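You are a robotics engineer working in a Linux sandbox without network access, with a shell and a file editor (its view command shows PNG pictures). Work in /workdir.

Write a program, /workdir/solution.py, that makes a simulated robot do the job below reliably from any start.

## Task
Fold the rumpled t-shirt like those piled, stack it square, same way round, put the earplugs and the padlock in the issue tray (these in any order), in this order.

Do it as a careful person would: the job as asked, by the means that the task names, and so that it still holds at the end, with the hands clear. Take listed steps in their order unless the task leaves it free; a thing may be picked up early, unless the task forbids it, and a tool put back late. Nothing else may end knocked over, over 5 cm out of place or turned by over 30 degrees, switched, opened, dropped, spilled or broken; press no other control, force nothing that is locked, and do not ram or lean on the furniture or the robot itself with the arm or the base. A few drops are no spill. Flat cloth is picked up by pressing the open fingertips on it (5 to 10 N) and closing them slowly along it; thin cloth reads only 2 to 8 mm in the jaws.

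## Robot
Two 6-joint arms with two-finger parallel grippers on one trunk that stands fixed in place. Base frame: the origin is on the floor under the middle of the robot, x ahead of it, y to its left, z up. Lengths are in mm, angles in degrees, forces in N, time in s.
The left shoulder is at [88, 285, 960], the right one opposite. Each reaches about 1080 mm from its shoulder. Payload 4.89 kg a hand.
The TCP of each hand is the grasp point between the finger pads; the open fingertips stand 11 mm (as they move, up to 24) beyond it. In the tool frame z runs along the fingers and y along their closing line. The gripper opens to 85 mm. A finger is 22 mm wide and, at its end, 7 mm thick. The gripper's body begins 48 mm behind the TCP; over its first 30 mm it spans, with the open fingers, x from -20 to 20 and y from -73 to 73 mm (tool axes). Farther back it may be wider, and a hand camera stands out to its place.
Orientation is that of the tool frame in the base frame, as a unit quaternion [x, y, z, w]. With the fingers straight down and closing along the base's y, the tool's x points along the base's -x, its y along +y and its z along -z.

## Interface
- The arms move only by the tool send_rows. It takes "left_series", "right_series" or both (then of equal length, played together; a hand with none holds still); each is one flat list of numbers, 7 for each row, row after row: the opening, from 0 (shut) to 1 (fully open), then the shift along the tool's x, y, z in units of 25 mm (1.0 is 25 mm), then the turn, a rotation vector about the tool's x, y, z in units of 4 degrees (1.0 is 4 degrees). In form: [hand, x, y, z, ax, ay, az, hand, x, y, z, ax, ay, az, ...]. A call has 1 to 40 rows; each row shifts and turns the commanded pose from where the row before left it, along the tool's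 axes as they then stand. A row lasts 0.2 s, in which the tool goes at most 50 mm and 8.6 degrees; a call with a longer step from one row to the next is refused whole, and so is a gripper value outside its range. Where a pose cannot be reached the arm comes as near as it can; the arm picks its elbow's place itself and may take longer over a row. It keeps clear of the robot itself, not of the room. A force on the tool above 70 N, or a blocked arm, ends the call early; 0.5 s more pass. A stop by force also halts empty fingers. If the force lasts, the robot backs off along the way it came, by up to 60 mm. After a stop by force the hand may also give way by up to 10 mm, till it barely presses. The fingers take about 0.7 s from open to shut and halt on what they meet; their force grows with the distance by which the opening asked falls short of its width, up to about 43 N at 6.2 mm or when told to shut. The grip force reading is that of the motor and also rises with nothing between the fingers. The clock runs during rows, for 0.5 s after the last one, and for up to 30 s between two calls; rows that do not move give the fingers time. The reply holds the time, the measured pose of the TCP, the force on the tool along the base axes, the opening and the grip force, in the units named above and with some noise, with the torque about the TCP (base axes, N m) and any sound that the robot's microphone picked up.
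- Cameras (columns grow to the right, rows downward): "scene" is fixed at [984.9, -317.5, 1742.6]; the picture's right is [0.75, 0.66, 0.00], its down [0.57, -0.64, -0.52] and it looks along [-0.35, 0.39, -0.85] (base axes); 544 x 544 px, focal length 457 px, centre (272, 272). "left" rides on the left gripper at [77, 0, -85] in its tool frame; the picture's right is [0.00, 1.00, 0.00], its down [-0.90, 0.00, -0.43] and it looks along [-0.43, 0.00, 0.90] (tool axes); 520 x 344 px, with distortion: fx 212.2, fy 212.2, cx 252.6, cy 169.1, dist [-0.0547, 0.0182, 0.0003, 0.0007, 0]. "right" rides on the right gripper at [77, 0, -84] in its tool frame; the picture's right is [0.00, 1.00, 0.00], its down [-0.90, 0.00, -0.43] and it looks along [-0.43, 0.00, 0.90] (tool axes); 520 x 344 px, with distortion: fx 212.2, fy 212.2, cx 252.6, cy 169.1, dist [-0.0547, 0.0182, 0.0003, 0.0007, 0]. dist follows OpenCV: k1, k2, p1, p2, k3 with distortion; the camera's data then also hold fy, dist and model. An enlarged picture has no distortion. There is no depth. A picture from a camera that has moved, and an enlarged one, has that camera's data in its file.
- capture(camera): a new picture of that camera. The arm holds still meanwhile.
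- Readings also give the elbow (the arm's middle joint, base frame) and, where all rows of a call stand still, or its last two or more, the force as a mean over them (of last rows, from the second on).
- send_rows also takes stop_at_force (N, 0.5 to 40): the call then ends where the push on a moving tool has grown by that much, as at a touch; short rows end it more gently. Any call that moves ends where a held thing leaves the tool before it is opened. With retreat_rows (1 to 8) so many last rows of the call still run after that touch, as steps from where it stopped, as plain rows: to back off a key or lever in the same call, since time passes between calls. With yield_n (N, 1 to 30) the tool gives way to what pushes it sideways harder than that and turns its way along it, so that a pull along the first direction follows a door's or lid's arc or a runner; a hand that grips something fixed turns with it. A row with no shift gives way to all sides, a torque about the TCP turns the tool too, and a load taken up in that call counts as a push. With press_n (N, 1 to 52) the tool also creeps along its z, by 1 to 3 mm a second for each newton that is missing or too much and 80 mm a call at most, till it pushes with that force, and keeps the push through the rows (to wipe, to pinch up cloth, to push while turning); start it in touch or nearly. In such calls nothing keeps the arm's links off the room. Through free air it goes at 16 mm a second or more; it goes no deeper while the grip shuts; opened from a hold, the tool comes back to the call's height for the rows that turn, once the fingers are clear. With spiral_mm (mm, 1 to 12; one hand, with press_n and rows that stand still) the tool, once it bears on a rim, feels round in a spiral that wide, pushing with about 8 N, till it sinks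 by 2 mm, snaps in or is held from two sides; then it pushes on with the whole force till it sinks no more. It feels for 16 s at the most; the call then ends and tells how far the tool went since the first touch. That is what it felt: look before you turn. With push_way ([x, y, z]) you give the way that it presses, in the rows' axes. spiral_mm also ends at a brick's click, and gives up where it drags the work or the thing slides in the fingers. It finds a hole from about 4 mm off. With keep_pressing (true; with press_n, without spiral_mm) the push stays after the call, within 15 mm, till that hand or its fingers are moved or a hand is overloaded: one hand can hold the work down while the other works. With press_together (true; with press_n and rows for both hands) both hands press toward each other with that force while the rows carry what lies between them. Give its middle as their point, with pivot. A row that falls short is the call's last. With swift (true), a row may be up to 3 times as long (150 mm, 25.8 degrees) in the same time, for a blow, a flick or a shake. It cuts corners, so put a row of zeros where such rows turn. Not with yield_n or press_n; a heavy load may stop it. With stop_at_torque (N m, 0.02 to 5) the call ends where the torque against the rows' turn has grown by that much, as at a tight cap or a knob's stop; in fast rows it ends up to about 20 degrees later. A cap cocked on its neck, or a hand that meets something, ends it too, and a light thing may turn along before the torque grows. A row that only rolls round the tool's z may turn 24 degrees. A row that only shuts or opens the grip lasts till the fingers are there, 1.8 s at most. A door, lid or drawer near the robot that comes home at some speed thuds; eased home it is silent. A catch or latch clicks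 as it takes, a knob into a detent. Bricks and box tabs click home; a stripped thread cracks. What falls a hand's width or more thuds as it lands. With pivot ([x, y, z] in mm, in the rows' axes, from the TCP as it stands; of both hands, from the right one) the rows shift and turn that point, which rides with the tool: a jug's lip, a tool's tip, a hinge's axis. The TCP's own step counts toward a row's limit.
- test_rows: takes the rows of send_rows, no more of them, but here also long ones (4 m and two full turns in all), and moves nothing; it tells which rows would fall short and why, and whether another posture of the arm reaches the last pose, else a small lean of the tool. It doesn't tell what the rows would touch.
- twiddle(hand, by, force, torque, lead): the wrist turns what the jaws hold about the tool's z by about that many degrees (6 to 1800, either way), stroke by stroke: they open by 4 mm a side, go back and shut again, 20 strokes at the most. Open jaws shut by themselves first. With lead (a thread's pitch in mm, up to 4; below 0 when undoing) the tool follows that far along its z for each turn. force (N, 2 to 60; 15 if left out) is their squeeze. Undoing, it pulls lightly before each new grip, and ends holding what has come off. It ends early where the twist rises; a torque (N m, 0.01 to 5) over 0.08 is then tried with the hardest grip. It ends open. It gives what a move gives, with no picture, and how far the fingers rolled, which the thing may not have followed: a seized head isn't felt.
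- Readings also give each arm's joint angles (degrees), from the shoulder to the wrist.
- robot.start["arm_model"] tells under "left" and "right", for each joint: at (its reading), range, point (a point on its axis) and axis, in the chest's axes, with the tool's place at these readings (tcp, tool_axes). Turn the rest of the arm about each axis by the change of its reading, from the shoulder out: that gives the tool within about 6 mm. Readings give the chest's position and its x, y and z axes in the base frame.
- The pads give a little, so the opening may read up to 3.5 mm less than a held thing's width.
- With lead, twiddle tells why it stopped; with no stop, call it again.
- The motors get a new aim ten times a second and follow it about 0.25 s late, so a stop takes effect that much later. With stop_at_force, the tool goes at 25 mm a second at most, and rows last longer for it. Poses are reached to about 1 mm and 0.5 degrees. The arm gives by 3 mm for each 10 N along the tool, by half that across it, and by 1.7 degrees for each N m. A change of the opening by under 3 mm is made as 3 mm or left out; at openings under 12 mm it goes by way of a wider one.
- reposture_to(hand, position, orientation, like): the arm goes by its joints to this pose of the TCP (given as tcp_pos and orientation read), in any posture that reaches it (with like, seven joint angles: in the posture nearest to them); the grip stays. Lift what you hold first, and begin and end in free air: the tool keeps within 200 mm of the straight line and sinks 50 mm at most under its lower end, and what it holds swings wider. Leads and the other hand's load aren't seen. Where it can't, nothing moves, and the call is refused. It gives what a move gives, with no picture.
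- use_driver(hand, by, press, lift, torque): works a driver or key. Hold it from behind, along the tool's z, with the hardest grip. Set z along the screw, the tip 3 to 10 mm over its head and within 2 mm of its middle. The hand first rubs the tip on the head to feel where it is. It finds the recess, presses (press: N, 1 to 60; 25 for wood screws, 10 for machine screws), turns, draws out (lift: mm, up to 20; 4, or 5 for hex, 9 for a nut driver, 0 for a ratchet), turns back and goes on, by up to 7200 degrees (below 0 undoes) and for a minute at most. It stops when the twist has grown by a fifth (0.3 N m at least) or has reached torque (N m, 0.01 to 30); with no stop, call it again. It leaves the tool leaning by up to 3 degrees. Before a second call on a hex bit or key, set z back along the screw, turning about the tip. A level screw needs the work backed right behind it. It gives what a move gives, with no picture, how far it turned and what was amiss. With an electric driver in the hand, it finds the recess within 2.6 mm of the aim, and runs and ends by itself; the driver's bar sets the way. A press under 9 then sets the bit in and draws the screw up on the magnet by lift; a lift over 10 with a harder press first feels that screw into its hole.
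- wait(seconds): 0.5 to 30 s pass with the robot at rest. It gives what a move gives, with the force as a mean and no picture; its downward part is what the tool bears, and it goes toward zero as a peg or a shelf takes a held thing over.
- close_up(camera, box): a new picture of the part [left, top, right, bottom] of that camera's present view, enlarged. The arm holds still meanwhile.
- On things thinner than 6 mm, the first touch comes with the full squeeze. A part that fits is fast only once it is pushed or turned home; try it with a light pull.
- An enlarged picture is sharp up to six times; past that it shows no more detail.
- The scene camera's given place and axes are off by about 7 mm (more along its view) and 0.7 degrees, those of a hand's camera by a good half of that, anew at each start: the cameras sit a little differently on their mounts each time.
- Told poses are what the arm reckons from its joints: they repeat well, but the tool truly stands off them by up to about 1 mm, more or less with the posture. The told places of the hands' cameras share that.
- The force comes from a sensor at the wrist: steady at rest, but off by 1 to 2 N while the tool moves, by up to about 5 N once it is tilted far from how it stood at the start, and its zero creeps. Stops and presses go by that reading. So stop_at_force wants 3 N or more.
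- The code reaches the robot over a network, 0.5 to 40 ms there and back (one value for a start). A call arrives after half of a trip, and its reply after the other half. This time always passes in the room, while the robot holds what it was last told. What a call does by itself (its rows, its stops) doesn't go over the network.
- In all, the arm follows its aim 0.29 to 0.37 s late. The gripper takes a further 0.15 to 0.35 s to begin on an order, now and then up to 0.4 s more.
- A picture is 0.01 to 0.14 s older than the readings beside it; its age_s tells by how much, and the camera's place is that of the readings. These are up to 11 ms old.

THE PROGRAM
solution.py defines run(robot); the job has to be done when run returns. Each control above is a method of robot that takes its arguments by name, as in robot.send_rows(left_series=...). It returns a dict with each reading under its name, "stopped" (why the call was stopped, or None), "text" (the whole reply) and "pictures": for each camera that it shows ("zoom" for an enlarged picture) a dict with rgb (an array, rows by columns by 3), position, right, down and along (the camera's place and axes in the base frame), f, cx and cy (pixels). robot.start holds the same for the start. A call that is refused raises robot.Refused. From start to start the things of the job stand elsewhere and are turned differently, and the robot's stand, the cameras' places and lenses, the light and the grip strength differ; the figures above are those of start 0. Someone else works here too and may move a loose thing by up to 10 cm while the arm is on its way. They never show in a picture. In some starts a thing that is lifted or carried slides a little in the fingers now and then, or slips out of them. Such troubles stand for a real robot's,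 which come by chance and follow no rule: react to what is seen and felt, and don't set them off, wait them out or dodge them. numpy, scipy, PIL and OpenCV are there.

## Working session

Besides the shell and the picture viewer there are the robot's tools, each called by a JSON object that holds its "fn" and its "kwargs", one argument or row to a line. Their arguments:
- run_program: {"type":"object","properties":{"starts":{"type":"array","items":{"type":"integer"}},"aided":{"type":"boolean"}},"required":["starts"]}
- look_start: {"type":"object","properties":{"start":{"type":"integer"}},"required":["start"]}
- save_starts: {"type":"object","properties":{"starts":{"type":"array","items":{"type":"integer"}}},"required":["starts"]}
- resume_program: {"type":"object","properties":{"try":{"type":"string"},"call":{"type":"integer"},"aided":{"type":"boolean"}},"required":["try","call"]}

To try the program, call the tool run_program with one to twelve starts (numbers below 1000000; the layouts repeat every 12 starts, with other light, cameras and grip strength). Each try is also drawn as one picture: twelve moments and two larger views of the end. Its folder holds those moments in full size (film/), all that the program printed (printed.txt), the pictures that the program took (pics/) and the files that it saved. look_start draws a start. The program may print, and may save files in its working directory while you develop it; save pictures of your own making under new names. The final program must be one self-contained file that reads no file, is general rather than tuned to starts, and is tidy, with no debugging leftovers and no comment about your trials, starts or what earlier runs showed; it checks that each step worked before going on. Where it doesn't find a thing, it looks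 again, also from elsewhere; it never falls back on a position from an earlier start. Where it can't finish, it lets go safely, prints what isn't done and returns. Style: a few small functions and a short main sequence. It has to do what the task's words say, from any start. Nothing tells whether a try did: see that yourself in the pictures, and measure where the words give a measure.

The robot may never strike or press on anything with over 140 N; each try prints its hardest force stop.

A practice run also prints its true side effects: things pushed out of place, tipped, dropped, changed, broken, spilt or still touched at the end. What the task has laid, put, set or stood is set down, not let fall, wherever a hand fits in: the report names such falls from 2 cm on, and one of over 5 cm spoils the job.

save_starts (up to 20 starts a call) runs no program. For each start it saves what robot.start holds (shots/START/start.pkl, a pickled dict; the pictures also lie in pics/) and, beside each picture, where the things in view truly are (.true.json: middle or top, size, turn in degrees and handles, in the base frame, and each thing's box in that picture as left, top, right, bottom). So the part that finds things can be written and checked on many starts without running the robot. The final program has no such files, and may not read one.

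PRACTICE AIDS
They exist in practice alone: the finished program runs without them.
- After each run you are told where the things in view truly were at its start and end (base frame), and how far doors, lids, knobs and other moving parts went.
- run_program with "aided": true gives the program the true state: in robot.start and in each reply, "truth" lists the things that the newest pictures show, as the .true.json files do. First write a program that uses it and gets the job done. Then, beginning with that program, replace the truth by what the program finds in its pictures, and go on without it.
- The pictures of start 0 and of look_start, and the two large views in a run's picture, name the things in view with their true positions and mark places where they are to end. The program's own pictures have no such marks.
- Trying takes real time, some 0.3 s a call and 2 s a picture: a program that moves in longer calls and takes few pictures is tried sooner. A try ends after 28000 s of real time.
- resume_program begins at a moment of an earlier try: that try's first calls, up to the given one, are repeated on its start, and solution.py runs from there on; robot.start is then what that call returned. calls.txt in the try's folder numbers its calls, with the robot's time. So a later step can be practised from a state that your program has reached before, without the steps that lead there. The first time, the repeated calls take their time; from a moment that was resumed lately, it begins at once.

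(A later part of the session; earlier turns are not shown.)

```bash
cd /workdir; cp -r src /tmp/src_025; for s in 97 106 107; do echo "=== $s"; sed -n '/== (fetch_pile)/,/== (fill_tray)/p' runs/025_start$s/log.txt | cut -c1-260; done
```

```text
=== 97
#158 t=270.2 w=1604 == (fetch_pile)
    packet own [[790, 53, 741], [886, 58, 741], [789, 256, 741], [862, 239, 745]] neck [822, 370, 742] open 0.28 top 794.0 corners [[981, 348, 741], [704, 364, 748], [698, 47, 742], [963, 39, 764]]
#163 t=272.3 w=1608 packet (centre=([852., 203.]), yaw=89.5, length=(353.2), width=(268.0))
#166 t=275.8 w=1612 pile (centre=([ 944., -587.]), yaw=0.0, length=362.0, width=292.0)
#169 t=286.8 w=1626 dragged | l [690, 380, 1255] F[0, 1, 0] w85.0 g0.0 | r [945, -224, 786] F[0, -7, 9] w86.6 g2.5
#172 t=291.0 w=1632 pile (centre=([ 976., -227.]), yaw=0.0, length=361.9, width=291.9)
    staged pile [977, -225, 768] -90.0
    staged pile0 [994, -234, 749] -93.0
#176 t=302.1 w=1640 squeezed | l [949, -71, 774] F[0, 6, -1] w25.4 g0.2 | r [948, -383, 773] F[0, -6, -1] w25.4 g0.3
#177 t=309.6 w=1659 turned | l [701, -209, 774] F[-4, 2, 1] w25.7 g0.6 | r [997, -211, 784] F[5, -4, 2] w25.7 g1.6
#181 t=315.2 w=1668 pile (centre=([ 869., -180.]), yaw=84.8, length=377.5, width=311.6)
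    turned pile [858, -181, 769] -2.0
    turned pile0 [874, -162, 749] -13.0
#181 t=315.2 w=1668 goal (centre=([ 849., -181.]), yaw=89.5, length=361.9, width=291.9)
#181 t=315.2 w=1668 == (stack)
  CLOSE 22 body/w2 [735.  50. 780.] [945.  40. 748.]
#184 t=322.7 w=1717 touch | l [734, 50, 781] F[1, 0, 0] w43.3 g0.1 | r [944, 40, 776] F[-1, 0, 0] w42.9 g0.2
#185 t=325.8 w=1756 shut | l [740, 48, 775] F[-1, 0, 7] w3.5 g20.8 | r [948, 41, 772] F[-3, -2, 4] w2.7 g21.0
  CLOSE 19 body/w2 [740.  48. 775.] [947.  41. 748.]
#189 t=333.0 w=1838 touch | l [740, 48, 776] F[1, 0, 2] w3.5 g21.0 | r [948, 42, 774] F[-1, -1, 0] w56.2 g0.4
  CLOSE 35 body/w2 [740.  48. 775.] [948.  42. 774.]
#190 t=335.7 w=1878 shut | l [740, 48, 776] F[1, 0, 2] w3.5 g21.0 | r [951, 42, 770] F[-4, -1, 5] w2.0 g20.5
  CLOSE 33 body/w2 [740.  48. 775.] [951.  42. 770.]
  CLOSE 14 body/w2 [740.  48. 775.] [950.  42. 748.]
#194 t=342.8 w=1962 touch | l [739, 48, 777] F[1, 0, 2] w3.1 g20.8 | r [951, 42, 772] F[-1, -1, 0] w68.6 g0.6
  CLOSE 29 body/w2 [740.  48. 775.] [951.  42. 772.]
#195 t=345.6 w=2003 shut | l [740, 48, 777] F[1, 0, 1] w3.1 g21.2 | r [952, 43, 771] F[-4, -1, 5] w3.5 g21.0
  CLOSE 29 body/w2 [739.  48. 780.] [951.  42. 777.]
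#196 t=352.1 w=2085 slid | l [736, -334, 820] F[2, 1, -1] w3.1 g20.7 | r [956, -366, 822] F[-1, 1, -1] w3.5 g20.2
#198 t=354.9 w=2111 == (check_stack)
#201 t=359.1 w=2115 pile (centre=([ 851., -190.]), yaw=82.7, length=376.4, width=320.2)
    stacked own [[794, -61, 789], [898, -72, 787], [825, -121, 786], [898, -160, 791]] neck [870, -40, 781] open 0.28 top 819.0 corners [[706, -61, 780], [706, -337, 794], [965, -371, 794], [1029, -87, 782]]
    stacked pile [858, -181, 769] -2.0
    stacked pile0 [874, -162, 749] -13.0
#202 t=359.1 w=2116 == (return_pile)
#206 t=369.8 w=2148 squeezed | l [713, -192, 773] F[-2, 0, 0] w26.1 g0.2 | r [1018, -221, 784] F[-1, -1, -2] w25.7 g0.0
#207 t=377.4 w=2229 turned | l [945, -94, 773] F[-2, 8, 1] w26.5 g0.0 | r [931, -404, 778] F[2, -4, 7] w25.7 g1.6
#211 t=382.5 w=2241 pile (centre=([ 951., -248.]), yaw=-3.2, length=356.6, width=317.0)
    back own [[1088, -182, 789], [1082, -287, 787], [1029, -216, 786], [994, -291, 790]] neck [1112, -257, 781] open 0.28 top 819.0
    back pile [969, -250, 769] -89.0
    back pile0 [1000, -258, 749] -93.0
#213 t=389.6 w=2245 push touch | l [689, 381, 1249] F[1, 0, 0] w85.0 g0.0 | r [962, -57, 770] F[0, 0, 0] w59.3 g0.2
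#215 t=395.5 w=2292 pushed | l [689, 381, 1249] F[0, 0, 0] w85.0 g0.2 | r [945, -361, 775] F[-1, 1, 0] w59.3 g0.7
#219 t=400.1 w=2299 pile (centre=([ 977., -521.]), yaw=12.0, length=357.2, width=314.1)
    back own [[1092, -424, 789], [1113, -527, 787], [1044, -472, 786], [1029, -554, 790]] neck [1134, -490, 781] open 0.28 top 819.0
    back pile [997, -515, 769] -76.0
    back pile0 [1022, -488, 749] -78.0
    home own [[1092, -424, 789], [1113, -527, 787], [1044, -472, 786], [1029, -554, 790]] neck [1134, -490, 781] open 0.28 top 819.0 corners [[1064, -340, 781], [803, -423, 795], [848, -682, 793], [1138, -654, 773]]
    home pile [997, -515, 769] -76.0
    home pile0 [1022, -488, 749] -78.0
#220 t=400.1 w=2300 == (fill_tray)
=== 106
#179 t=297.2 w=1799 == (fetch_pile)
    packet own [[803, 64, 741], [925, 79, 741], [794, 243, 741], [884, 250, 745]] neck [845, 373, 742] open 0.29 top 781.0 corners [[991, 351, 745], [713, 359, 761], [729, 16, 760], [994, 32, 758]]
#184 t=300.2 w=1803 packet (centre=([853., 198.]), yaw=93.2, length=(371.1), width=(270.0))
#187 t=303.8 w=1808 pile (centre=([1069., -469.]), yaw=9.4, length=358.0, width=288.3)
#190 t=314.3 w=1818 dragged | l [690, 382, 1255] F[0, 1, 0] w85.3 g0.1 | r [840, -256, 786] F[2, -6, 10] w86.0 g1.8
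#193 t=317.3 w=1822 pile (centre=([ 979., -246.]), yaw=5.9, length=357.2, width=290.9)
    staged pile [976, -238, 768] -85.0
    staged pile0 [992, -239, 749] -87.0
#197 t=328.4 w=1830 squeezed | l [933, -96, 775] F[-2, 6, 0] w25.2 g0.1 | r [968, -406, 773] F[0, -6, 0] w25.5 g0.0
  CLOSE 35 hand/w2 [ 721. -220.  773.] [1033. -219.  784.]
#198 t=335.9 w=1848 turned | l [730, -227, 773] F[-3, 3, 3] w25.2 g0.1 | r [1022, -211, 787] F[5, -2, 3] w25.5 g1.2
  CLOSE 29 hand/w2 [ 713. -223.  773.] [1040. -215.  787.]
#202 t=341.5 w=1857 pile (centre=([ 907., -196.]), yaw=86.5, length=378.1, width=328.2)
    turned pile [883, -192, 769] 1.0
    turned pile0 [906, -175, 749] -17.0
#202 t=341.5 w=1857 goal (centre=([ 875., -191.]), yaw=93.2, length=357.2, width=290.9)
#202 t=341.5 w=1857 == (stack)
  CLOSE 23 body/w2 [746.  29. 868.] [956.  32. 868.]
  CLOSE 29 body/w2 [746.  29. 795.] [957.  32. 801.]
  CLOSE 9 body/w2 [746.  31. 776.] [957.  32. 748.]
#205 t=349.4 w=1908 touch | l [745, 31, 777] F[0, 0, 2] w42.8 g0.3 | r [955, 33, 772] F[0, -1, 3] w42.8 g0.6
  CLOSE 24 body/w2 [746.  31. 776.] [955.  33. 772.]
#206 t=352.8 w=1956 shut | l [750, 29, 771] F[-1, 2, 5] w2.4 g37.7 | r [956, 34, 773] F[-2, 0, 6] w4.8 g37.7
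  CLOSE 30 body/w2 [750.  29. 777.] [957.  32. 779.]
#207 t=359.7 w=2048 slid | l [775, -353, 812] F[1, 2, -1] w2.4 g38.3 | r [999, -381, 824] F[-1, 1, 1] w4.8 g38.2
#209 t=362.6 w=2077 == (check_stack)
#212 t=367.1 w=2084 pile (centre=([ 900., -208.]), yaw=86.7, length=382.7, width=327.4)
    stacked own [[842, -92, 786], [962, -109, 787], [856, -153, 787], [947, -161, 789]] neck [916, -34, 781] open 0.3 top 813.0 corners [[784, -36, 799], [754, -357, 805], [1031, -396, 796], [1058, -76, 771]]
    stacked pile [883, -192, 769] 1.0
    stacked pile0 [906, -175, 749] -17.0
#213 t=367.1 w=2084 == (return_pile)
#215 t=374.3 w=2103 FAILED return_pile: the fingers met something beside the pile | l [716, -212, 786] F[1, 1, -1] w25.5 g0.0 | r [1096, -235, 811] F[1, -1, 5] w25.8 g0.2
#219 t=381.2 w=2143 FAILED return_pile: the fingers met something beside the pile | l [716, -212, 788] F[1, 0, -1] w25.5 g0.1 | r [1095, -236, 812] F[1, 0, 6] w25.8 g0.0
#221 t=383.7 w=2168 == (fill_tray)
=== 107
#163 t=299.7 w=1752 == (fetch_pile)
    packet own [[702, 59, 742], [783, 70, 742], [680, 252, 741], [726, 258, 745]] neck [702, 403, 742] open 0.28 top 806.0 corners [[847, 376, 757], [586, 365, 751], [593, 48, 752], [870, 57, 755]]
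#168 t=302.6 w=1756 packet (centre=([729., 229.]), yaw=90.9, length=(365.1), width=(274.0))
#171 t=306.0 w=1759 pile (centre=([ 915., -625.]), yaw=14.8, length=361.6, width=293.3)
#174 t=318.5 w=1771 dragged | l [690, 380, 1255] F[0, 0, -1] w85.2 g0.0 | r [836, -213, 786] F[1, -6, 10] w86.5 g2.7
#177 t=321.5 w=1775 pile (centre=([ 865., -208.]), yaw=14.2, length=363.6, width=295.0)
    staged pile [869, -201, 767] -76.0
    staged pile0 [884, -200, 749] -79.0
#181 t=331.4 w=1783 squeezed | l [797, -65, 772] F[-2, 5, 0] w26.0 g0.3 | r [874, -361, 772] F[2, -5, 0] w26.0 g0.0
#182 t=338.9 w=1792 turned | l [584, -187, 772] F[-6, 1, -2] w26.0 g0.2 | r [888, -193, 774] F[6, 0, -1] w25.6 g0.0
#186 t=344.2 w=1798 pile (centre=([ 737., -163.]), yaw=89.5, length=367.7, width=290.2)
    turned pile [736, -158, 769] 0.0
    turned pile0 [741, -141, 749] -3.0
#186 t=344.2 w=1798 goal (centre=([ 735., -162.]), yaw=90.9, length=363.6, width=295.0)
#186 t=344.2 w=1798 == (stack)
#189 t=352.3 w=1834 touch | l [610, 67, 772] F[2, 2, -1] w42.8 g0.1 | r [833, 63, 770] F[0, 1, 3] w42.4 g0.2
#190 t=357.9 w=1898 shut | l [614, 66, 771] F[1, 4, 9] w6.8 g12.0 | r [833, 63, 771] F[-2, 2, 8] w6.8 g11.5
#191 t=365.2 w=1982 again | l [613, 66, 773] F[2, 2, 0] w6.0 g14.4 | r [832, 63, 773] F[-1, 2, 2] w4.4 g32.2
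#192 t=371.5 w=2062 slid | l [616, -323, 817] F[2, 3, -3] w4.8 g31.7 | r [842, -330, 822] F[0, 2, 0] w4.4 g31.2
#194 t=373.9 w=2085 == (check_stack)
#197 t=379.0 w=2091 pile (centre=([ 730., -176.]), yaw=93.0, length=379.8, width=293.2)
    stacked own [[700, -52, 783], [777, -49, 783], [685, -145, 791], [734, -145, 793]] neck [704, 2, 794] open 0.29 top 830.0 corners [[871, -37, 781], [585, -43, 790], [603, -357, 794], [883, -341, 793]]
    stacked pile [736, -158, 769] 0.0
    stacked pile0 [741, -141, 749] -3.0
#198 t=379.0 w=2092 == (return_pile)
#202 t=389.6 w=2120 squeezed | l [584, -192, 772] F[-7, 1, 1] w26.0 g0.0 | r [889, -187, 773] F[7, 1, -1] w26.0 g0.8
#203 t=397.0 w=2208 turned | l [784, -108, 774] F[-1, 1, 0] w25.6 g0.0 | r [861, -420, 772] F[0, 1, 0] w26.0 g0.1
#207 t=402.9 w=2219 pile (centre=([ 845., -248.]), yaw=26.7, length=376.8, width=293.0)
    back own [[944, -170, 783], [978, -239, 783], [853, -192, 791], [872, -237, 793]] neck [997, -151, 788] open 0.29 top 830.0
    back pile [860, -244, 769] -67.0
    back pile0 [872, -248, 749] -68.0
#209 t=410.1 w=2223 push touch | l [688, 381, 1253] F[0, 0, 0] w84.8 g0.1 | r [764, -85, 760] F[0, 0, 1] w59.1 g0.1
#211 t=415.7 w=2277 pushed | l [688, 381, 1254] F[0, 0, -1] w84.8 g0.0 | r [896, -348, 764] F[-2, 4, 3] w59.1 g0.4
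#215 t=420.7 w=2289 pile (centre=([ 974., -478.]), yaw=30.9, length=378.6, width=295.2)
    back own [[1066, -392, 783], [1105, -459, 783], [978, -421, 791], [1000, -464, 793]] neck [1118, -369, 787] open 0.29 top 830.0
    back pile [989, -472, 769] -63.0
    back pile0 [999, -477, 749] -64.0
    home own [[1066, -392, 783], [1105, -459, 783], [978, -421, 791], [1000, -464, 793]] neck [1118, -369, 787] open 0.29 top 830.0 corners [[1022, -285, 790], [750, -446, 793], [894, -688, 792], [1159, -537, 782]]
    home pile [989, -472, 769] -63.0
    home pile0 [999, -477, 749] -64.0
#216 t=420.7 w=2290 == (fill_tray)
```

```bash
cd /workdir; python3 dev/nums.py 025; grep -c CLOSE runs/025_*/log.txt; grep -h FAILED runs/025_*/log.txt; python3 dev/fin.py 025 stacked 4
```

```text
96 len 605 | seam yaw 91.7 neck -242 H2 -2 line 607 | fold1 yaw 91.5 neck -105 H2 -115 | strip 677x274 top y 450 neck 24 z 763 | packet 362x274 neck 23 z 784 hem y 60,28
97 len 555 | seam yaw 94.2 neck -275 H2 -4 line 651 | fold1 yaw 90.5 neck -148 H2 -112 | strip 669x268 top y 442 neck -23 z 765 | packet 353x268 neck -31 z 794 hem y 27,32
98 len 567 | seam yaw 89.2 neck -249 H2 8 line 663 | fold1 yaw 88.5 neck -116 H2 -104 | strip 680x274 top y 415 neck 10 z 762 | packet 368x274 neck 11 z 790 hem y 49,23
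99 len 557 | seam yaw 92.0 neck -250 H2 1 line 659 | fold1 yaw 89.0 neck -120 H2 -109 | strip 672x272 top y 450 neck 5 z 767 | packet 370x272 neck 13 z 783 hem y 41,36
100 len 542 | seam yaw 93.5 neck -258 H2 0 line 640 | fold1 yaw 89.3 neck -139 H2 -90 | strip 666x270 top y 418 neck -19 z 765 | packet 362x270 neck -12 z 785 hem y 31,44
101 len 540 | seam yaw 97.6 neck -269 H2 -1 line 633 | fold1 yaw 91.0 neck -161 H2 -120 | strip 667x278 top y 458 neck -30 z 766 | packet 362x278 neck -31 z 786 hem y 36,71
102 len 565 | seam yaw 90.2 neck -277 H2 0 line 659 | fold1 yaw 89.5 neck -127 H2 -86 | strip 681x272 top y 443 neck 8 z 763 | packet 369x272 neck 7 z 786 hem y 47,32
103 len 583 | seam yaw 94.6 neck -250 H2 5 line 640 | fold1 yaw 89.7 neck -135 H2 -110 | strip 672x274 top y 451 neck -4 z 764 | packet 364x274 neck -2 z 786 hem y 42,52
104 len 546 | seam yaw 93.0 neck -260 H2 -6 line 650 | fold1 yaw 89.5 neck -125 H2 -91 | strip 668x274 top y 426 neck -2 z 769 | packet 360x274 neck -7 z 791 hem y 40,29
105 len 553 | seam yaw 91.7 neck -258 H2 -2 line 651 | fold1 yaw 89.3 neck -133 H2 -121 | strip 677x274 top y 464 neck 8 z 776 | packet 365x274 neck 6 z 811 hem y 26,18
106 len 570 | seam yaw 92.6 neck -252 H2 -12 line 654 | fold1 yaw 91.8 neck -133 H2 -97 | strip 679x270 top y 442 neck -5 z 764 | packet 371x270 neck 2 z 781 hem y 52,67
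107 len 570 | seam yaw 92.6 neck -269 H2 -7 line 658 | fold1 yaw 90.9 neck -148 H2 -111 | strip 696x274 top y 462 neck -20 z 782 | packet 365x274 neck -24 z 806 hem y 13,24
runs/025_start100/log.txt:0
runs/025_start101/log.txt:2
runs/025_start102/log.txt:0
runs/025_start103/log.txt:0
runs/025_start104/log.txt:0
runs/025_start105/log.txt:1
runs/025_start106/log.txt:7
runs/025_start107/log.txt:0
runs/025_start96/log.txt:0
runs/025_start97/log.txt:7
runs/025_start98/log.txt:3
runs/025_start99/log.txt:0
#46 t=45.0 w=66 FAILED move_item: the right hand holds nothing | l [690, 330, 1255] F[0, 0, -1] w85.1 g0.1 | r [664, -263, 767] F[0, 0, 0] w0.0 g16.4
#215 t=374.3 w=2103 FAILED return_pile: the fingers met something beside the pile | l [716, -212, 786] F[1, 1, -1] w25.5 g0.0 | r [1096, -235, 811] F[1, -1, 5] w25.8 g0.2
#219 t=381.2 w=2143 FAILED return_pile: the fingers met something beside the pile | l [716, -212, 788] F[1, 0, -1] w25.5 g0.1 | r [1095, -236, 812] F[1, 0, 6] w25.8 g0.0
#246 t=423.3 w=2016 FAILED move_item: stopped in row 10 (right hand): the held thing left the tool; the commanded pose is now the measured one
96 top 813.0 open 0.31 neck [175.  13.] corners [[161, 147], [150, -145], [-174, -142], [-164, 132]] hem [[93, -90], [135, 32]] low slab [18.  3.] -3.0
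97 top 819.0 open 0.28 neck [141.   7.] corners [[115, -156], [-161, -146], [-186, 114], [100, 168]] hem [[118, -68], [110, 36]] low slab [20. 15.] -11.0
98 top 818.0 open 0.29 neck [162.  -0.] corners [[139, 148], [123, -158], [-166, -147], [-161, 129]] hem [[118, -102], [153, 54]] low slab [17.  7.] -3.0
99 top 816.0 open 0.31 neck [179.   7.] corners [[153, -136], [-161, -142], [-165, 140], [175, 127]] hem [[111, -77], [125, 37]] low slab [21.  9.] -2.0
100 top 812.0 open 0.3 neck [166. -28.] corners [[155, 131], [150, -147], [-183, -135], [-171, 131]] hem [[113, -72], [109, 55]] low slab [17.  8.] -4.0
101 top 820.0 open 0.29 neck [157. -41.] corners [[142, 150], [149, -147], [-165, -135], [-178, 144]] hem [[110, -53], [71, 44]] low slab [17.  3.] -3.0
102 top 818.0 open 0.29 neck [174.  12.] corners [[143, 152], [163, -135], [-153, -139], [-161, 138]] hem [[126, -66], [131, 58]] low slab [18.  4.] -2.0
103 top 815.0 open 0.3 neck [159. -16.] corners [[151, 124], [125, -158], [-180, -137], [-176, 144]] hem [[107, -68], [108, 55]] low slab [16.  6.] -3.0
104 top 816.0 open 0.31 neck [168. -19.] corners [[152, 137], [135, -157], [-175, -132], [-170, 139]] hem [[104, -84], [115, 50]] low slab [17.  7.] -3.0
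105 top 834.0 open 0.3 neck [179.  -7.] corners [[138, -130], [-184, -129], [-166, 147], [151, 116]] hem [[109, -64], [119, 40]] low slab [13. 12.] -8.0
106 top 813.0 open 0.3 neck [157.  36.] corners [[158, -96], [-163, -132], [-207, 144], [113, 177]] hem [[101, -39], [82, 80]] low slab [17. 23.] -18.0
107 top 830.0 open 0.29 neck [160. -32.] corners [[121, 135], [115, -151], [-199, -133], [-183, 147]] hem [[106, -36], [109, 41]] low slab [17.  5.] -3.0
```

View /workdir/pics/t.png

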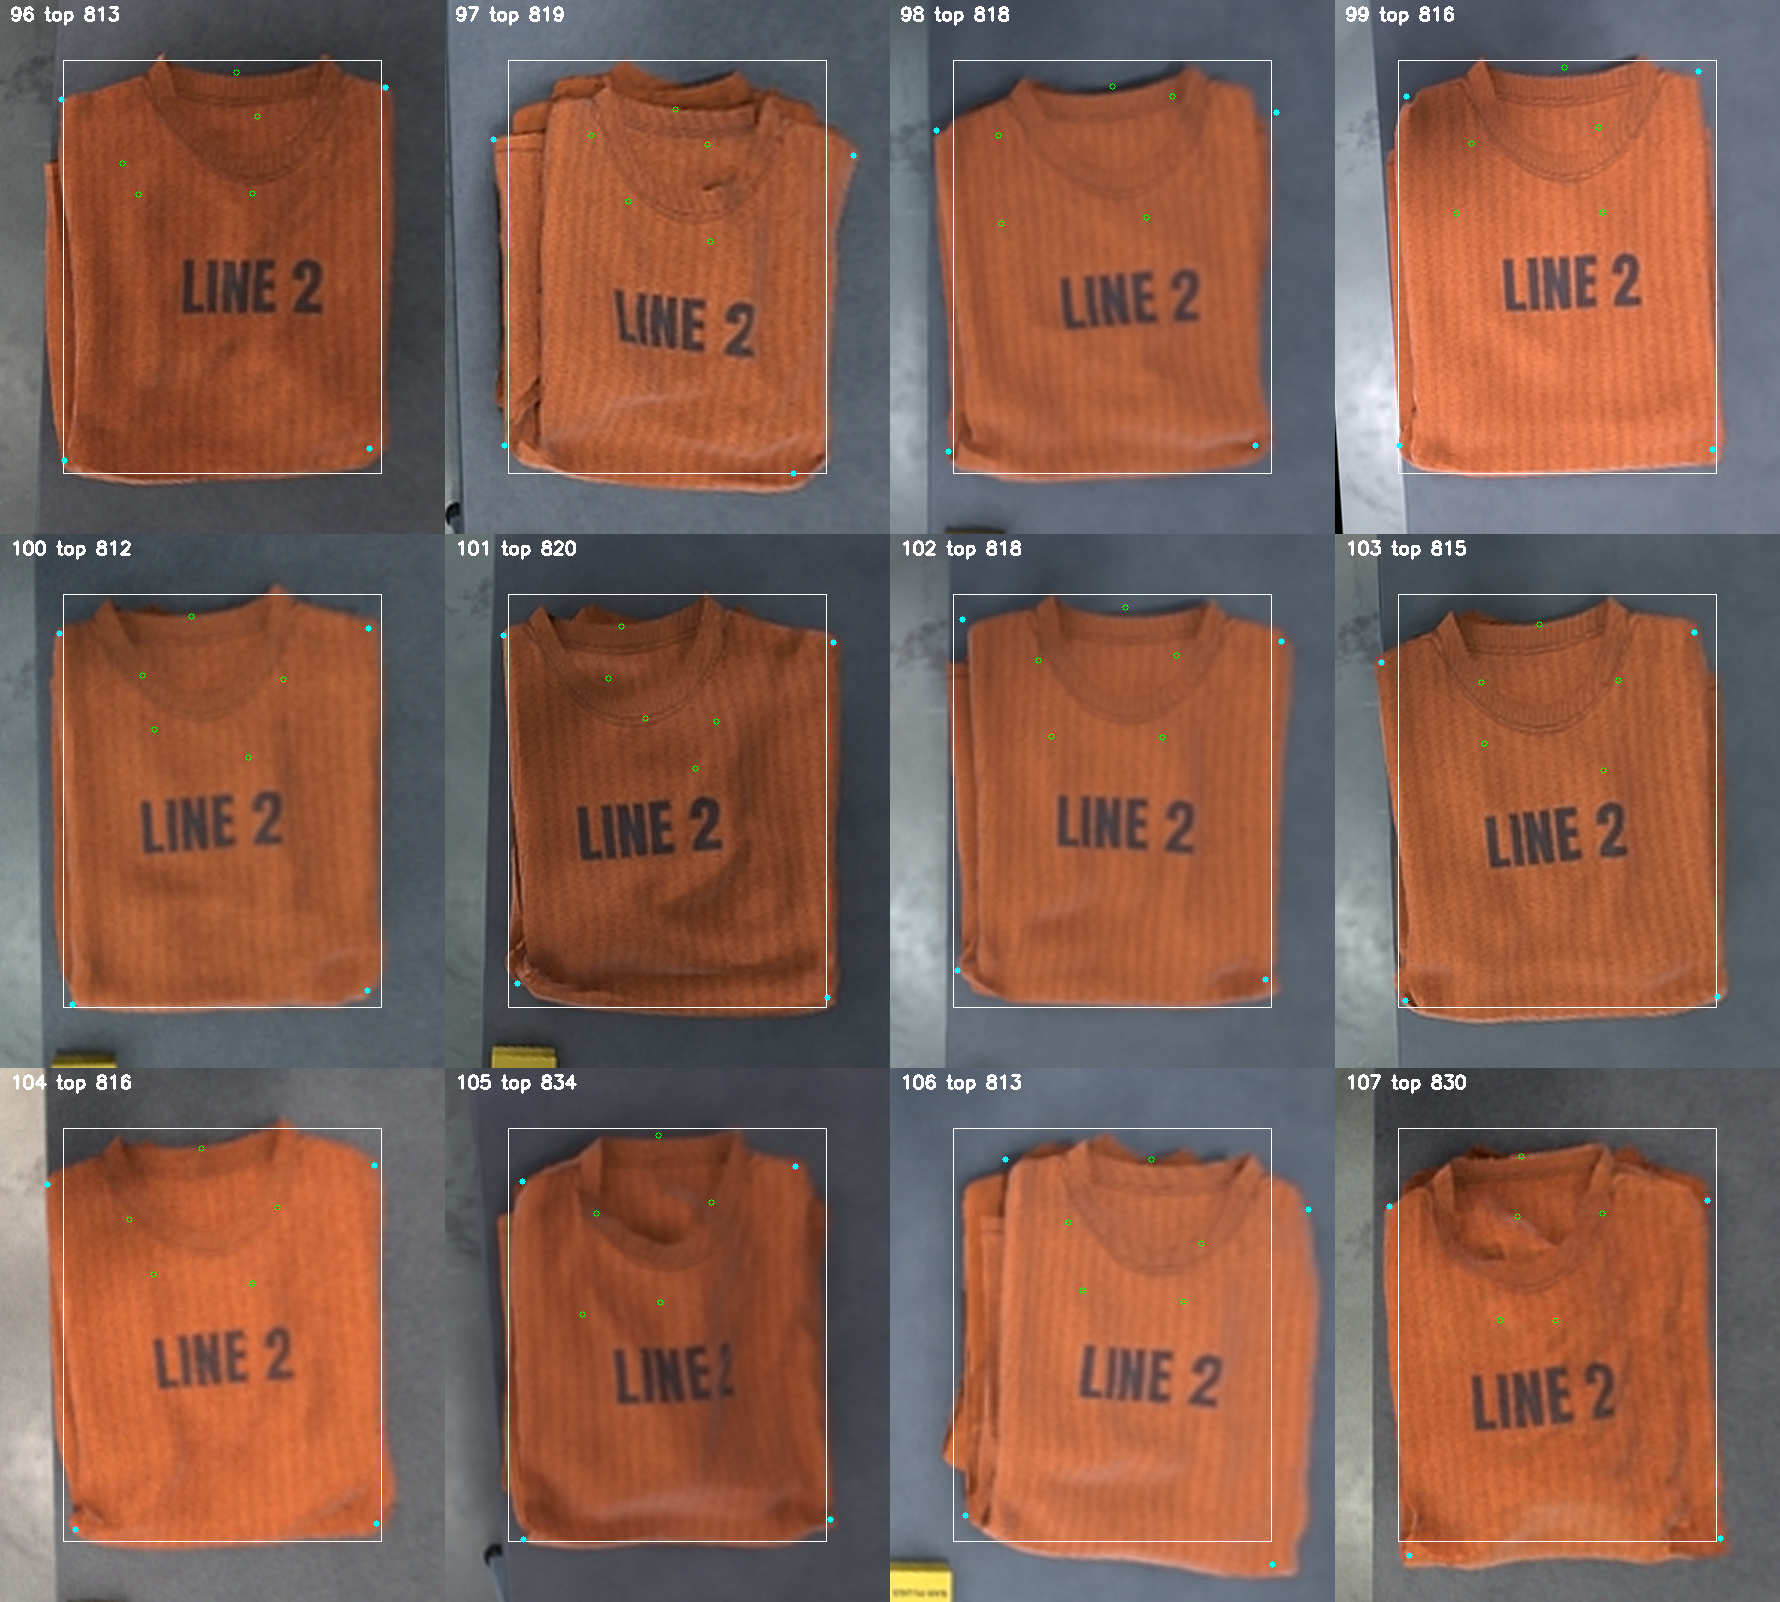

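```bash
cd /workdir; cat dev/fin.py; for s in 96 98 99 100 101 102 103 104 105; do echo "=== $s"; sed -n '/== (fetch_pile)/,/== (fill_tray)/p' runs/025_start$s/log.txt | grep -E "pile|turned|squeezed|push|goal" | grep -v "==" | cut -c1-150; done
```

```text
import sys,glob,os,re; sys.path.insert(0,'/workdir/dev')
from vis import *
# usage: fin.py run stage(stacked|home) cols [starts] [scale]: zoom laid onto the pile's top in the pile's frame, with the top slab's true outline
run,stage,cols=sys.argv[1],sys.argv[2],int(sys.argv[3]); only=[int(i) for i in sys.argv[4].split(',')] if len(sys.argv)>4 and sys.argv[4]!='-' else None
s=float(sys.argv[5]) if len(sys.argv)>5 else .9
nums=lambda t:[float(v) for v in re.findall(r'-?\d+\.?\d*',t)]
ims=[]
for d in sorted(glob.glob(f'/workdir/runs/{run}_*'),key=lambda p:int(re.findall(r'\d+',p)[-1])):
    if only and int(re.findall(r'\d+',d)[-1]) not in only: continue
    L=open(d+'/log.txt').read().split('\n'); g=lambda k:next((nums(l.split(k,1)[1]) for l in L if k in l),None)
    P,P0,S=g(stage+' pile ['),g(stage+' pile0 ['),g(stage+' own')
    zs=sorted(glob.glob(d+'/pics/*zoom.png'),key=lambda f:int(os.path.basename(f).split('_')[0]))
    if not P or len(zs)<2: continue
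    p=load(zs[1 if stage=='stacked' else 2]); c=np.array(P[:2]); a=np.radians(P[3]+90); u=np.array([np.cos(a),np.sin(a)]); v=np.array([u[1],-u[0]])
    A,B=np.meshgrid(np.arange(240,-240,-s),np.arange(-200,200,s),indexing='ij')
    W=c+A[...,None]*u+B[...,None]*v
    uv=np.nan_to_num(project(p,np.dstack([W,np.full_like(A,786)])),nan=-9).astype(np.float32)
    im=np.ascontiguousarray(cv2.remap(p['rgb'],uv[...,0]-.5,uv[...,1]-.5,cv2.INTER_CUBIC))
    px=lambda al,ac:(int((ac+200)/s),int((240-al)/s))
    cv2.rectangle(im,px(186,-143),px(-186,143),(255,255,255),1)
    loc=lambda q:((np.array(q[:2])-c)@u,(np.array(q[:2])-c)@v)
    pts=[loc(S[i:i+2]) for i in (0,3,6,9,12)]; cs=[loc(S[i:i+2]) for i in (17,20,23,26)]
    for q in pts: cv2.circle(im,px(*q),3,(0,255,0),1)
    for q in cs: cv2.circle(im,px(*q),3,(0,255,255),-1)
    cv2.putText(im,f'{os.path.basename(d)[9:]} top {S[16]:.0f}',(10,20),0,.6,(255,255,255),2); ims.append(im)
    print(os.path.basename(d)[9:],'top',S[16],'open',S[15],'neck',np.round(pts[4]),'corners',np.round(cs).astype(int).tolist(),'hem',np.round(pts[:2]).astype(int).tolist(),'low slab',np.round(loc(P0)),P0[3]-P[3])
sheet(ims,cols,'/workdir/pics/t.png',1)
=== 96
#179 t=291.5 w=1941 pile (centre=([ 936., -534.]), yaw=9.8, length=361.4, width=292.1)
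#185 t=305.8 w=1955 pile (centre=([ 915., -224.]), yaw=8.7, length=361.0, width=293.3)
    staged pile [917, -217, 767] -81.0
    staged pile0 [933, -213, 749] -84.0
#189 t=316.1 w=1962 squeezed | l [864, -77, 773] F[-2, 6, 1] w25.7 g0.7 | r [912, -380, 774] F[1, -6, -1] w25.7 g0.0
#190 t=323.6 w=1972 turned | l [627, -204, 772] F[-5, 2, 0] w25.7 g0.0 | r [932, -206, 774] F[4, 0, -2] w25.1 g0.1
#194 t=329.8 w=1978 pile (centre=([ 784., -187.]), yaw=90.8, length=365.4, width=290.1)
    turned pile [779, -180, 769] 2.0
    turned pile0 [781, -162, 749] -1.0
#194 t=329.8 w=1978 goal (centre=([ 779., -177.]), yaw=91.3, length=361.0, width=293.3)
#204 t=353.4 w=2184 pile (centre=([ 774., -183.]), yaw=91.5, length=378.3, width=310.6)
    stacked pile [779, -180, 769] 2.0
    stacked pile0 [781, -162, 749] -1.0
#209 t=364.2 w=2219 squeezed | l [625, -207, 771] F[-5, 1, 0] w26.1 g0.2 | r [932, -200, 774] F[6, 1, -1] w25.1 g0.1
#210 t=371.7 w=2321 turned | l [870, -103, 772] F[-1, 6, -1] w26.1 g0.1 | r [910, -408, 774] F[1, -5, -1] w25.1 g0.2
#214 t=376.8 w=2336 pile (centre=([ 917., -245.]), yaw=7.1, length=376.5, width=303.1)
    back pile [917, -253, 769] -84.0
    back pile0 [938, -245, 749] -80.0
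#216 t=384.4 w=2340 push touch | l [690, 380, 1255] F[0, 0, 1] w85.1 g0.0 | r [892, -63, 762] F[0, 0, 1] w59.1 g0.1
#218 t=388.1 w=2371 pushed | l [690, 380, 1255] F[0, 0, 1] w85.1 g0.1 | r [910, -211, 766] F[1, 4, 2] w59.7 g0.9
#222 t=393.1 w=2385 pile (centre=([ 926., -361.]), yaw=3.9, length=378.3, width=298.9)
    back pile [925, -367, 769] -87.0
    back pile0 [946, -354, 749] -83.0
    home pile [925, -367, 769] -87.0
    home pile0 [946, -354, 749] -83.0
=== 98
#170 t=297.6 w=1718 pile (centre=([ 921., -605.]), yaw=-7.3, length=352.9, width=288.5)
#176 t=312.5 w=1734 pile (centre=([ 918., -261.]), yaw=-6.8, length=353.7, width=291.1)
    staged pile [929, -254, 768] -98.0
    staged pile0 [944, -267, 749] -100.0
#180 t=322.9 w=1745 squeezed | l [907, -105, 775] F[1, 4, 1] w25.6 g0.1 | r [873, -412, 774] F[-1, -6, 0] w25.6 g0.1
#181 t=330.4 w=1757 turned | l [631, -236, 773] F[-5, 2, 1] w25.6 g0.0 | r [935, -244, 774] F[5, -2, -1] w25.2 g0.2
#185 t=335.8 w=1763 pile (centre=([ 781., -215.]), yaw=89.3, length=361.9, width=284.2)
    turned pile [782, -208, 769] 0.0
    turned pile0 [789, -191, 749] -3.0
#185 t=335.8 w=1763 goal (centre=([ 784., -211.]), yaw=89.1, length=353.7, width=291.1)
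#196 t=366.7 w=2027 pile (centre=([ 776., -216.]), yaw=92.6, length=362.2, width=298.4)
    stacked pile [782, -208, 769] 0.0
    stacked pile0 [789, -191, 749] -3.0
#201 t=377.6 w=2056 squeezed | l [630, -237, 774] F[-3, 1, 1] w25.2 g0.0 | r [934, -242, 774] F[4, 0, 1] w25.6 g0.1
#202 t=385.1 w=2147 turned | l [947, -96, 779] F[-4, 7, 10] w25.9 g1.2 | r [899, -400, 774] F[0, -5, 0] w25.6 g0.4
#206 t=390.2 w=2162 pile (centre=([ 945., -253.]), yaw=-7.5, length=362.6, width=302.5)
    back pile [958, -255, 769] -99.0
    back pile0 [972, -262, 749] -101.0
#208 t=397.3 w=2166 push touch | l [692, 374, 1252] F[0, 0, 0] w85.1 g0.1 | r [970, -71, 770] F[0, 0, 0] w60.5 g0.1
#210 t=402.8 w=2211 pushed | l [692, 374, 1252] F[0, 0, 0] w85.1 g0.0 | r [934, -338, 774] F[0, 4, 1] w59.9 g0.5
#214 t=407.4 w=2222 pile (centre=([ 937., -498.]), yaw=0.0, length=360.0, width=298.0)
    back pile [950, -495, 769] -91.0
    back pile0 [968, -488, 749] -92.0
    home pile [950, -495, 769] -91.0
    home pile0 [968, -488, 749] -92.0
=== 99
#173 t=283.3 w=1512 pile (centre=([ 919., -569.]), yaw=5.7, length=353.2, width=286.7)
#179 t=297.6 w=1530 pile (centre=([ 869., -225.]), yaw=4.9, length=354.2, width=289.4)
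    staged pile [876, -218, 768] -86.0
    staged pile0 [892, -220, 749] -88.0
#183 t=308.8 w=1539 squeezed | l [827, -76, 773] F[-2, 7, 2] w25.5 g0.3 | r [854, -380, 772] F[1, -5, 0] w25.3 g0.0
#184 t=316.4 w=1549 turned | l [572, -195, 771] F[-5, 1, 2] w25.5 g0.4 | r [875, -217, 774] F[5, -2, 0] w25.3 g0.0
#188 t=321.8 w=1554 pile (centre=([ 725., -181.]), yaw=86.6, length=360.2, width=283.2)
    turned pile [725, -174, 769] -3.0
    turned pile0 [735, -158, 749] -6.0
#188 t=321.8 w=1554 goal (centre=([ 725., -177.]), yaw=87.5, length=354.2, width=289.4)
#198 t=347.5 w=1769 pile (centre=([ 721., -177.]), yaw=88.7, length=372.8, width=291.3)
    stacked pile [725, -179, 769] -4.0
    stacked pile0 [735, -159, 749] -6.0
#203 t=358.4 w=1802 squeezed | l [573, -197, 771] F[-6, -1, 3] w25.3 g0.1 | r [877, -211, 772] F[5, 0, -1] w26.0 g0.1
#204 t=366.0 w=1910 turned | l [865, -95, 775] F[-2, 2, 4] w25.3 g0.0 | r [892, -411, 773] F[0, 1, 1] w26.0 g0.0
#208 t=371.0 w=1926 pile (centre=([ 885., -252.]), yaw=13.3, length=372.2, width=292.2)
    back pile [887, -251, 769] -78.0
    back pile0 [902, -243, 749] -78.0
#210 t=378.0 w=1931 push touch | l [690, 381, 1252] F[-1, 0, 0] w84.7 g0.0 | r [843, -77, 759] F[1, 0, 2] w59.2 g0.1
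#212 t=382.3 w=1972 pushed | l [690, 381, 1252] F[-1, 0, 0] w84.7 g0.1 | r [882, -247, 763] F[-1, 3, 2] w59.6 g0.3
#216 t=386.5 w=1984 pile (centre=([ 920., -399.]), yaw=14.0, length=373.0, width=292.0)
    back pile [922, -398, 769] -77.0
    back pile0 [937, -391, 749] -78.0
    home pile [922, -398, 769] -77.0
    home pile0 [937, -391, 749] -78.0
=== 100
#175 t=305.1 w=1865 pile (centre=([ 893., -616.]), yaw=12.9, length=357.8, width=289.5)
#181 t=319.1 w=1887 pile (centre=([ 871., -251.]), yaw=12.8, length=358.4, width=291.2)
    staged pile [874, -250, 767] -78.0
    staged pile0 [890, -248, 749] -81.0
#185 t=330.2 w=1900 squeezed | l [810, -107, 775] F[-2, 4, 0] w25.5 g0.5 | r [878, -406, 772] F[2, -6, -1] w25.8 g0.2
#186 t=337.7 w=1913 turned | l [588, -231, 773] F[-6, 1, 0] w25.5 g0.1 | r [893, -241, 774] F[3, -2, 0] w25.8 g0.0
#190 t=343.1 w=1920 pile (centre=([ 742., -209.]), yaw=88.3, length=364.0, width=286.1)
    turned pile [740, -210, 769] -1.0
    turned pile0 [748, -193, 749] -5.0
#190 t=343.1 w=1920 goal (centre=([ 740., -207.]), yaw=89.8, length=358.4, width=291.2)
#201 t=373.3 w=2230 pile (centre=([ 735., -208.]), yaw=90.0, length=373.9, width=295.9)
    stacked pile [740, -210, 769] -1.0
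    stacked pile0 [748, -193, 749] -5.0
#206 t=384.4 w=2260 squeezed | l [586, -233, 772] F[-3, 0, 0] w25.5 g0.0 | r [892, -236, 773] F[1, -1, -1] w25.5 g0.0
#207 t=392.6 w=2360 turned | l [784, -112, 777] F[-3, 7, 6] w24.7 g0.0 | r [842, -410, 773] F[1, -4, 0] w25.5 g0.0
#211 t=397.5 w=2373 pile (centre=([ 832., -249.]), yaw=14.3, length=370.5, width=295.4)
    back pile [834, -256, 769] -77.0
    back pile0 [847, -252, 749] -77.0
#213 t=404.1 w=2377 push touch | l [689, 378, 1250] F[-1, 0, -1] w85.1 g0.0 | r [785, -74, 760] F[-1, -1, 1] w60.0 g0.1
#215 t=410.0 w=2418 pushed | l [689, 378, 1250] F[-1, 0, -1] w85.1 g0.1 | r [858, -360, 765] F[0, 0, 0] w60.0 g0.2
#219 t=414.6 w=2427 pile (centre=([ 898., -501.]), yaw=14.3, length=371.1, width=294.0)
    back pile [900, -508, 769] -76.0
    back pile0 [912, -505, 749] -76.0
    home pile [900, -508, 769] -76.0
    home pile0 [912, -505, 749] -76.0
=== 101
#182 t=293.9 w=1952 pile (centre=([ 859., -456.]), yaw=-1.6, length=360.1, width=291.9)
#189 t=307.0 w=1965 pile (centre=([ 867., -215.]), yaw=-1.9, length=361.3, width=292.7)
    staged pile [869, -215, 769] -92.0
    staged pile0 [886, -226, 749] -95.0
#193 t=317.1 w=1972 squeezed | l [846, -62, 776] F[1, 5, 2] w25.5 g0.3 | r [834, -367, 773] F[1, -6, 0] w25.5 g0.0
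#194 t=324.6 w=1983 turned | l [584, -195, 772] F[-3, 0, 0] w25.5 g0.3 | r [888, -196, 774] F[4, 0, 0] w25.5 g0.2
#198 t=329.9 w=1989 pile (centre=([ 740., -169.]), yaw=90.8, length=365.7, width=287.7)
    turned pile [736, -170, 769] 1.0
    turned pile0 [739, -153, 749] -2.0
#198 t=329.9 w=1989 goal (centre=([ 736., -168.]), yaw=91.2, length=361.3, width=292.7)
#218 t=375.9 w=2414 pile (centre=([ 739., -175.]), yaw=91.3, length=375.4, width=298.6)
    stacked pile [736, -170, 769] 1.0
    stacked pile0 [739, -153, 749] -2.0
#223 t=386.5 w=2433 squeezed | l [585, -197, 769] F[-6, -2, 2] w25.2 g0.4 | r [890, -191, 772] F[6, 1, -1] w25.9 g0.2
#224 t=394.0 w=2486 turned | l [841, -95, 772] F[0, 7, 0] w25.2 g0.8 | r [826, -401, 773] F[1, -5, -2] w25.9 g0.3
#228 t=399.8 w=2494 pile (centre=([ 853., -248.]), yaw=-1.7, length=373.5, width=301.8)
    back pile [862, -249, 769] -92.0
    back pile0 [877, -257, 749] -95.0
#230 t=407.0 w=2498 push touch | l [690, 379, 1252] F[0, 1, 0] w85.0 g0.0 | r [859, -64, 761] F[0, 0, 3] w57.7 g0.4
#233 t=410.5 w=2508 pushed | l [690, 380, 1252] F[0, 0, 0] w85.0 g0.2 | r [857, -137, 766] F[0, 2, 1] w59.1 g0.3
#237 t=415.8 w=2514 pile (centre=([ 857., -291.]), yaw=0.0, length=376.0, width=300.0)
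    back pile [865, -291, 769] -91.0
    back pile0 [881, -296, 749] -93.0
    home pile [865, -291, 769] -91.0
    home pile0 [881, -296, 749] -93.0
=== 102
#166 t=270.8 w=1549 pile (centre=([ 971., -551.]), yaw=-1.7, length=352.0, width=285.4)
#172 t=284.5 w=1565 pile (centre=([ 920., -232.]), yaw=-2.5, length=353.2, width=289.0)
    staged pile [923, -222, 768] -93.0
    staged pile0 [939, -235, 749] -96.0
#176 t=296.2 w=1574 squeezed | l [894, -77, 772] F[-1, 6, 2] w25.2 g0.3 | r [883, -386, 772] F[0, -7, 0] w25.2 g0.0
#177 t=303.8 w=1584 turned | l [621, -207, 774] F[-5, 1, 2] w25.2 g0.2 | r [926, -218, 774] F[7, -2, 0] w25.6 g0.8
#181 t=309.2 w=1589 pile (centre=([ 780., -190.]), yaw=90.0, length=358.0, width=282.0)
    turned pile [773, -183, 769] 0.0
    turned pile0 [777, -166, 749] -2.0
#181 t=309.2 w=1589 goal (centre=([ 774., -184.]), yaw=89.1, length=353.2, width=289.0)
#191 t=334.7 w=1794 pile (centre=([ 775., -184.]), yaw=88.8, length=364.3, width=304.3)
    stacked pile [773, -184, 769] 0.0
    stacked pile0 [777, -166, 749] -2.0
#196 t=345.6 w=1824 squeezed | l [623, -211, 775] F[-6, 0, 2] w25.6 g0.1 | r [926, -215, 774] F[4, -1, 0] w25.6 g0.5
#197 t=353.2 w=1924 turned | l [949, -96, 780] F[-5, 7, 8] w25.6 g0.9 | r [926, -402, 774] F[0, -5, 1] w25.6 g0.0
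#201 t=358.4 w=1942 pile (centre=([ 970., -255.]), yaw=-7.9, length=376.8, width=302.2)
    back pile [973, -253, 769] -95.0
    back pile0 [986, -257, 749] -94.0
#203 t=365.5 w=1946 push touch | l [690, 380, 1248] F[0, 0, 0] w85.2 g0.1 | r [994, -72, 773] F[0, 0, 2] w60.8 g0.0
#205 t=369.7 w=1983 pushed | l [690, 380, 1248] F[0, 0, 0] w85.2 g0.0 | r [968, -251, 780] F[-1, 4, 4] w59.1 g0.7
#209 t=374.5 w=1993 pile (centre=([ 960., -408.]), yaw=-3.9, length=373.9, width=302.9)
    back pile [963, -404, 769] -92.0
    back pile0 [978, -396, 749] -91.0
    home pile [963, -404, 769] -92.0
    home pile0 [978, -396, 749] -91.0
=== 103
#173 t=316.5 w=1981 pile (centre=([ 913., -517.]), yaw=5.5, length=355.9, width=289.4)
#180 t=330.7 w=1997 pile (centre=([ 912., -219.]), yaw=4.8, length=355.1, width=291.0)
    staged pile [923, -217, 769] -86.0
    staged pile0 [940, -220, 749] -89.0
#184 t=341.1 w=2005 squeezed | l [870, -68, 774] F[0, 5, 2] w25.5 g0.2 | r [897, -375, 772] F[-1, -6, 0] w25.2 g0.0
#185 t=348.6 w=2027 turned | l [613, -193, 773] F[-6, 2, 2] w25.5 g0.0 | r [917, -207, 774] F[6, -2, 0] w25.2 g0.0
#189 t=354.0 w=2035 pile (centre=([ 762., -166.]), yaw=88.6, length=364.6, width=285.4)
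    turned pile [766, -165, 769] -2.0
    turned pile0 [773, -149, 749] -5.0
#189 t=354.0 w=2035 goal (centre=([ 766., -172.]), yaw=88.6, length=355.1, width=291.0)
#204 t=386.4 w=2314 pile (centre=([ 762., -175.]), yaw=91.2, length=372.6, width=305.3)
    stacked pile [766, -165, 769] -2.0
    stacked pile0 [773, -149, 749] -5.0
#209 t=397.3 w=2340 squeezed | l [613, -195, 773] F[-6, 2, 2] w25.5 g0.0 | r [918, -203, 773] F[8, 0, -1] w25.2 g0.1
#210 t=404.9 w=2401 turned | l [864, -97, 779] F[-5, 5, 11] w26.1 g2.1 | r [886, -406, 773] F[0, 0, 0] w25.2 g0.1
#214 t=409.9 w=2410 pile (centre=([ 892., -252.]), yaw=8.1, length=368.5, width=304.6)
    back pile [911, -248, 769] -84.0
    back pile0 [924, -236, 749] -83.0
#216 t=416.9 w=2413 push touch | l [687, 378, 1250] F[0, 0, 1] w85.3 g0.1 | r [868, -67, 759] F[-1, -1, 2] w59.7 g0.5
#218 t=420.5 w=2430 pushed | l [687, 378, 1250] F[0, 0, 0] w85.3 g0.1 | r [886, -198, 764] F[-1, 2, 2] w59.7 g0.7
#222 t=424.7 w=2435 pile (centre=([ 908., -353.]), yaw=9.0, length=370.4, width=303.4)
    back pile [927, -349, 769] -83.0
    back pile0 [940, -338, 749] -83.0
    home pile [927, -349, 769] -83.0
    home pile0 [940, -338, 749] -83.0
=== 104
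#183 t=315.1 w=1907 pile (centre=([ 893., -553.]), yaw=0.0, length=356.0, width=288.0)
#189 t=329.1 w=1926 pile (centre=([ 868., -247.]), yaw=0.0, length=358.0, width=292.0)
    staged pile [873, -246, 768] -91.0
    staged pile0 [890, -256, 749] -94.0
#193 t=339.1 w=1934 squeezed | l [840, -94, 774] F[-1, 6, -1] w25.9 g0.4 | r [840, -401, 773] F[0, -6, 1] w25.3 g0.2
#194 t=346.6 w=1944 turned | l [577, -224, 774] F[-5, 1, 0] w25.9 g0.0 | r [880, -230, 775] F[5, 0, 0] w25.3 g0.0
#198 t=352.1 w=1950 pile (centre=([ 730., -199.]), yaw=90.0, length=364.0, width=286.0)
    turned pile [728, -198, 769] -1.0
    turned pile0 [734, -182, 749] -4.0
#198 t=352.1 w=1950 goal (centre=([ 729., -199.]), yaw=89.8, length=358.0, width=292.0)
#209 t=382.8 w=2238 pile (centre=([ 724., -200.]), yaw=91.3, length=375.9, width=300.3)
    stacked pile [728, -199, 769] -1.0
    stacked pile0 [735, -182, 749] -4.0
#214 t=394.3 w=2269 squeezed | l [574, -227, 775] F[-2, 1, 0] w25.6 g0.0 | r [881, -226, 772] F[2, 1, 0] w25.3 g0.2
#215 t=401.8 w=2358 turned | l [869, -96, 772] F[-1, 6, -2] w25.6 g0.1 | r [859, -404, 773] F[0, -5, -1] w25.3 g0.0
#219 t=407.5 w=2373 pile (centre=([ 890., -245.]), yaw=0.0, length=374.0, width=296.0)
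    back pile [892, -252, 769] -93.0
    back pile0 [912, -248, 749] -89.0
#221 t=414.6 w=2377 push touch | l [691, 378, 1254] F[0, 0, -1] w84.8 g0.0 | r [891, -61, 761] F[0, 1, 2] w60.8 g0.5
#223 t=418.5 w=2400 pushed | l [691, 378, 1254] F[0, 0, -1] w84.8 g0.1 | r [891, -222, 767] F[0, 4, 2] w60.2 g0.4
#227 t=423.7 w=2412 pile (centre=([ 888., -371.]), yaw=-1.0, length=373.0, width=296.4)
    back pile [890, -378, 769] -95.0
    back pile0 [911, -375, 749] -90.0
    home pile [890, -378, 769] -95.0
    home pile0 [911, -375, 749] -90.0
=== 105
#169 t=303.3 w=1888 pile (centre=([ 972., -571.]), yaw=9.1, length=353.6, width=284.9)
#175 t=318.8 w=1907 pile (centre=([ 964., -205.]), yaw=8.3, length=353.9, width=287.8)
    staged pile [969, -203, 768] -82.0
    staged pile0 [986, -199, 749] -84.0
#179 t=329.1 w=1915 squeezed | l [914, -57, 774] F[0, 6, 4] w25.6 g0.1 | r [959, -363, 772] F[2, -5, 0] w25.9 g0.2
#180 t=337.0 w=1926 turned | l [674, -174, 773] F[-3, 1, 1] w25.6 g0.3 | r [972, -189, 782] F[4, -2, 6] w26.5 g5.1
#184 t=342.4 w=1933 pile (centre=([ 832., -152.]), yaw=84.0, length=364.5, width=295.5)
    turned pile [827, -149, 769] -4.0
    turned pile0 [840, -139, 749] -12.0
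#184 t=342.4 w=1933 goal (centre=([ 823., -153.]), yaw=88.1, length=353.9, width=287.8)
#195 t=372.1 w=2194 pile (centre=([ 821., -158.]), yaw=87.1, length=368.1, width=293.8)
    stacked pile [827, -152, 769] -4.0
    stacked pile0 [840, -140, 749] -12.0
#200 t=382.6 w=2234 squeezed | l [667, -175, 773] F[1, 1, 0] w25.2 g0.2 | r [973, -185, 780] F[4, 0, 4] w25.2 g0.5
#201 t=390.1 w=2327 turned | l [899, -94, 772] F[0, 3, 0] w25.2 g0.3 | r [947, -417, 771] F[1, 0, 0] w25.2 g0.1
#205 t=396.1 w=2338 pile (centre=([ 957., -241.]), yaw=18.4, length=366.9, width=291.0)
    back pile [967, -239, 769] -72.0
    back pile0 [979, -237, 749] -74.0
#207 t=403.6 w=2342 push touch | l [689, 377, 1255] F[0, 0, 1] w85.1 g0.1 | r [902, -73, 761] F[1, 0, 2] w59.2 g0.0
#209 t=407.6 w=2369 pushed | l [689, 377, 1255] F[0, 0, 1] w85.1 g0.1 | r [953, -228, 766] F[0, 3, 2] w59.2 g0.7
#213 t=412.7 w=2377 pile (centre=([1002., -370.]), yaw=20.5, length=368.5, width=290.8)
    back pile [1014, -369, 769] -70.0
    back pile0 [1025, -370, 749] -72.0
    home pile [1014, -369, 769] -70.0
    home pile0 [1025, -370, 749] -72.0
```

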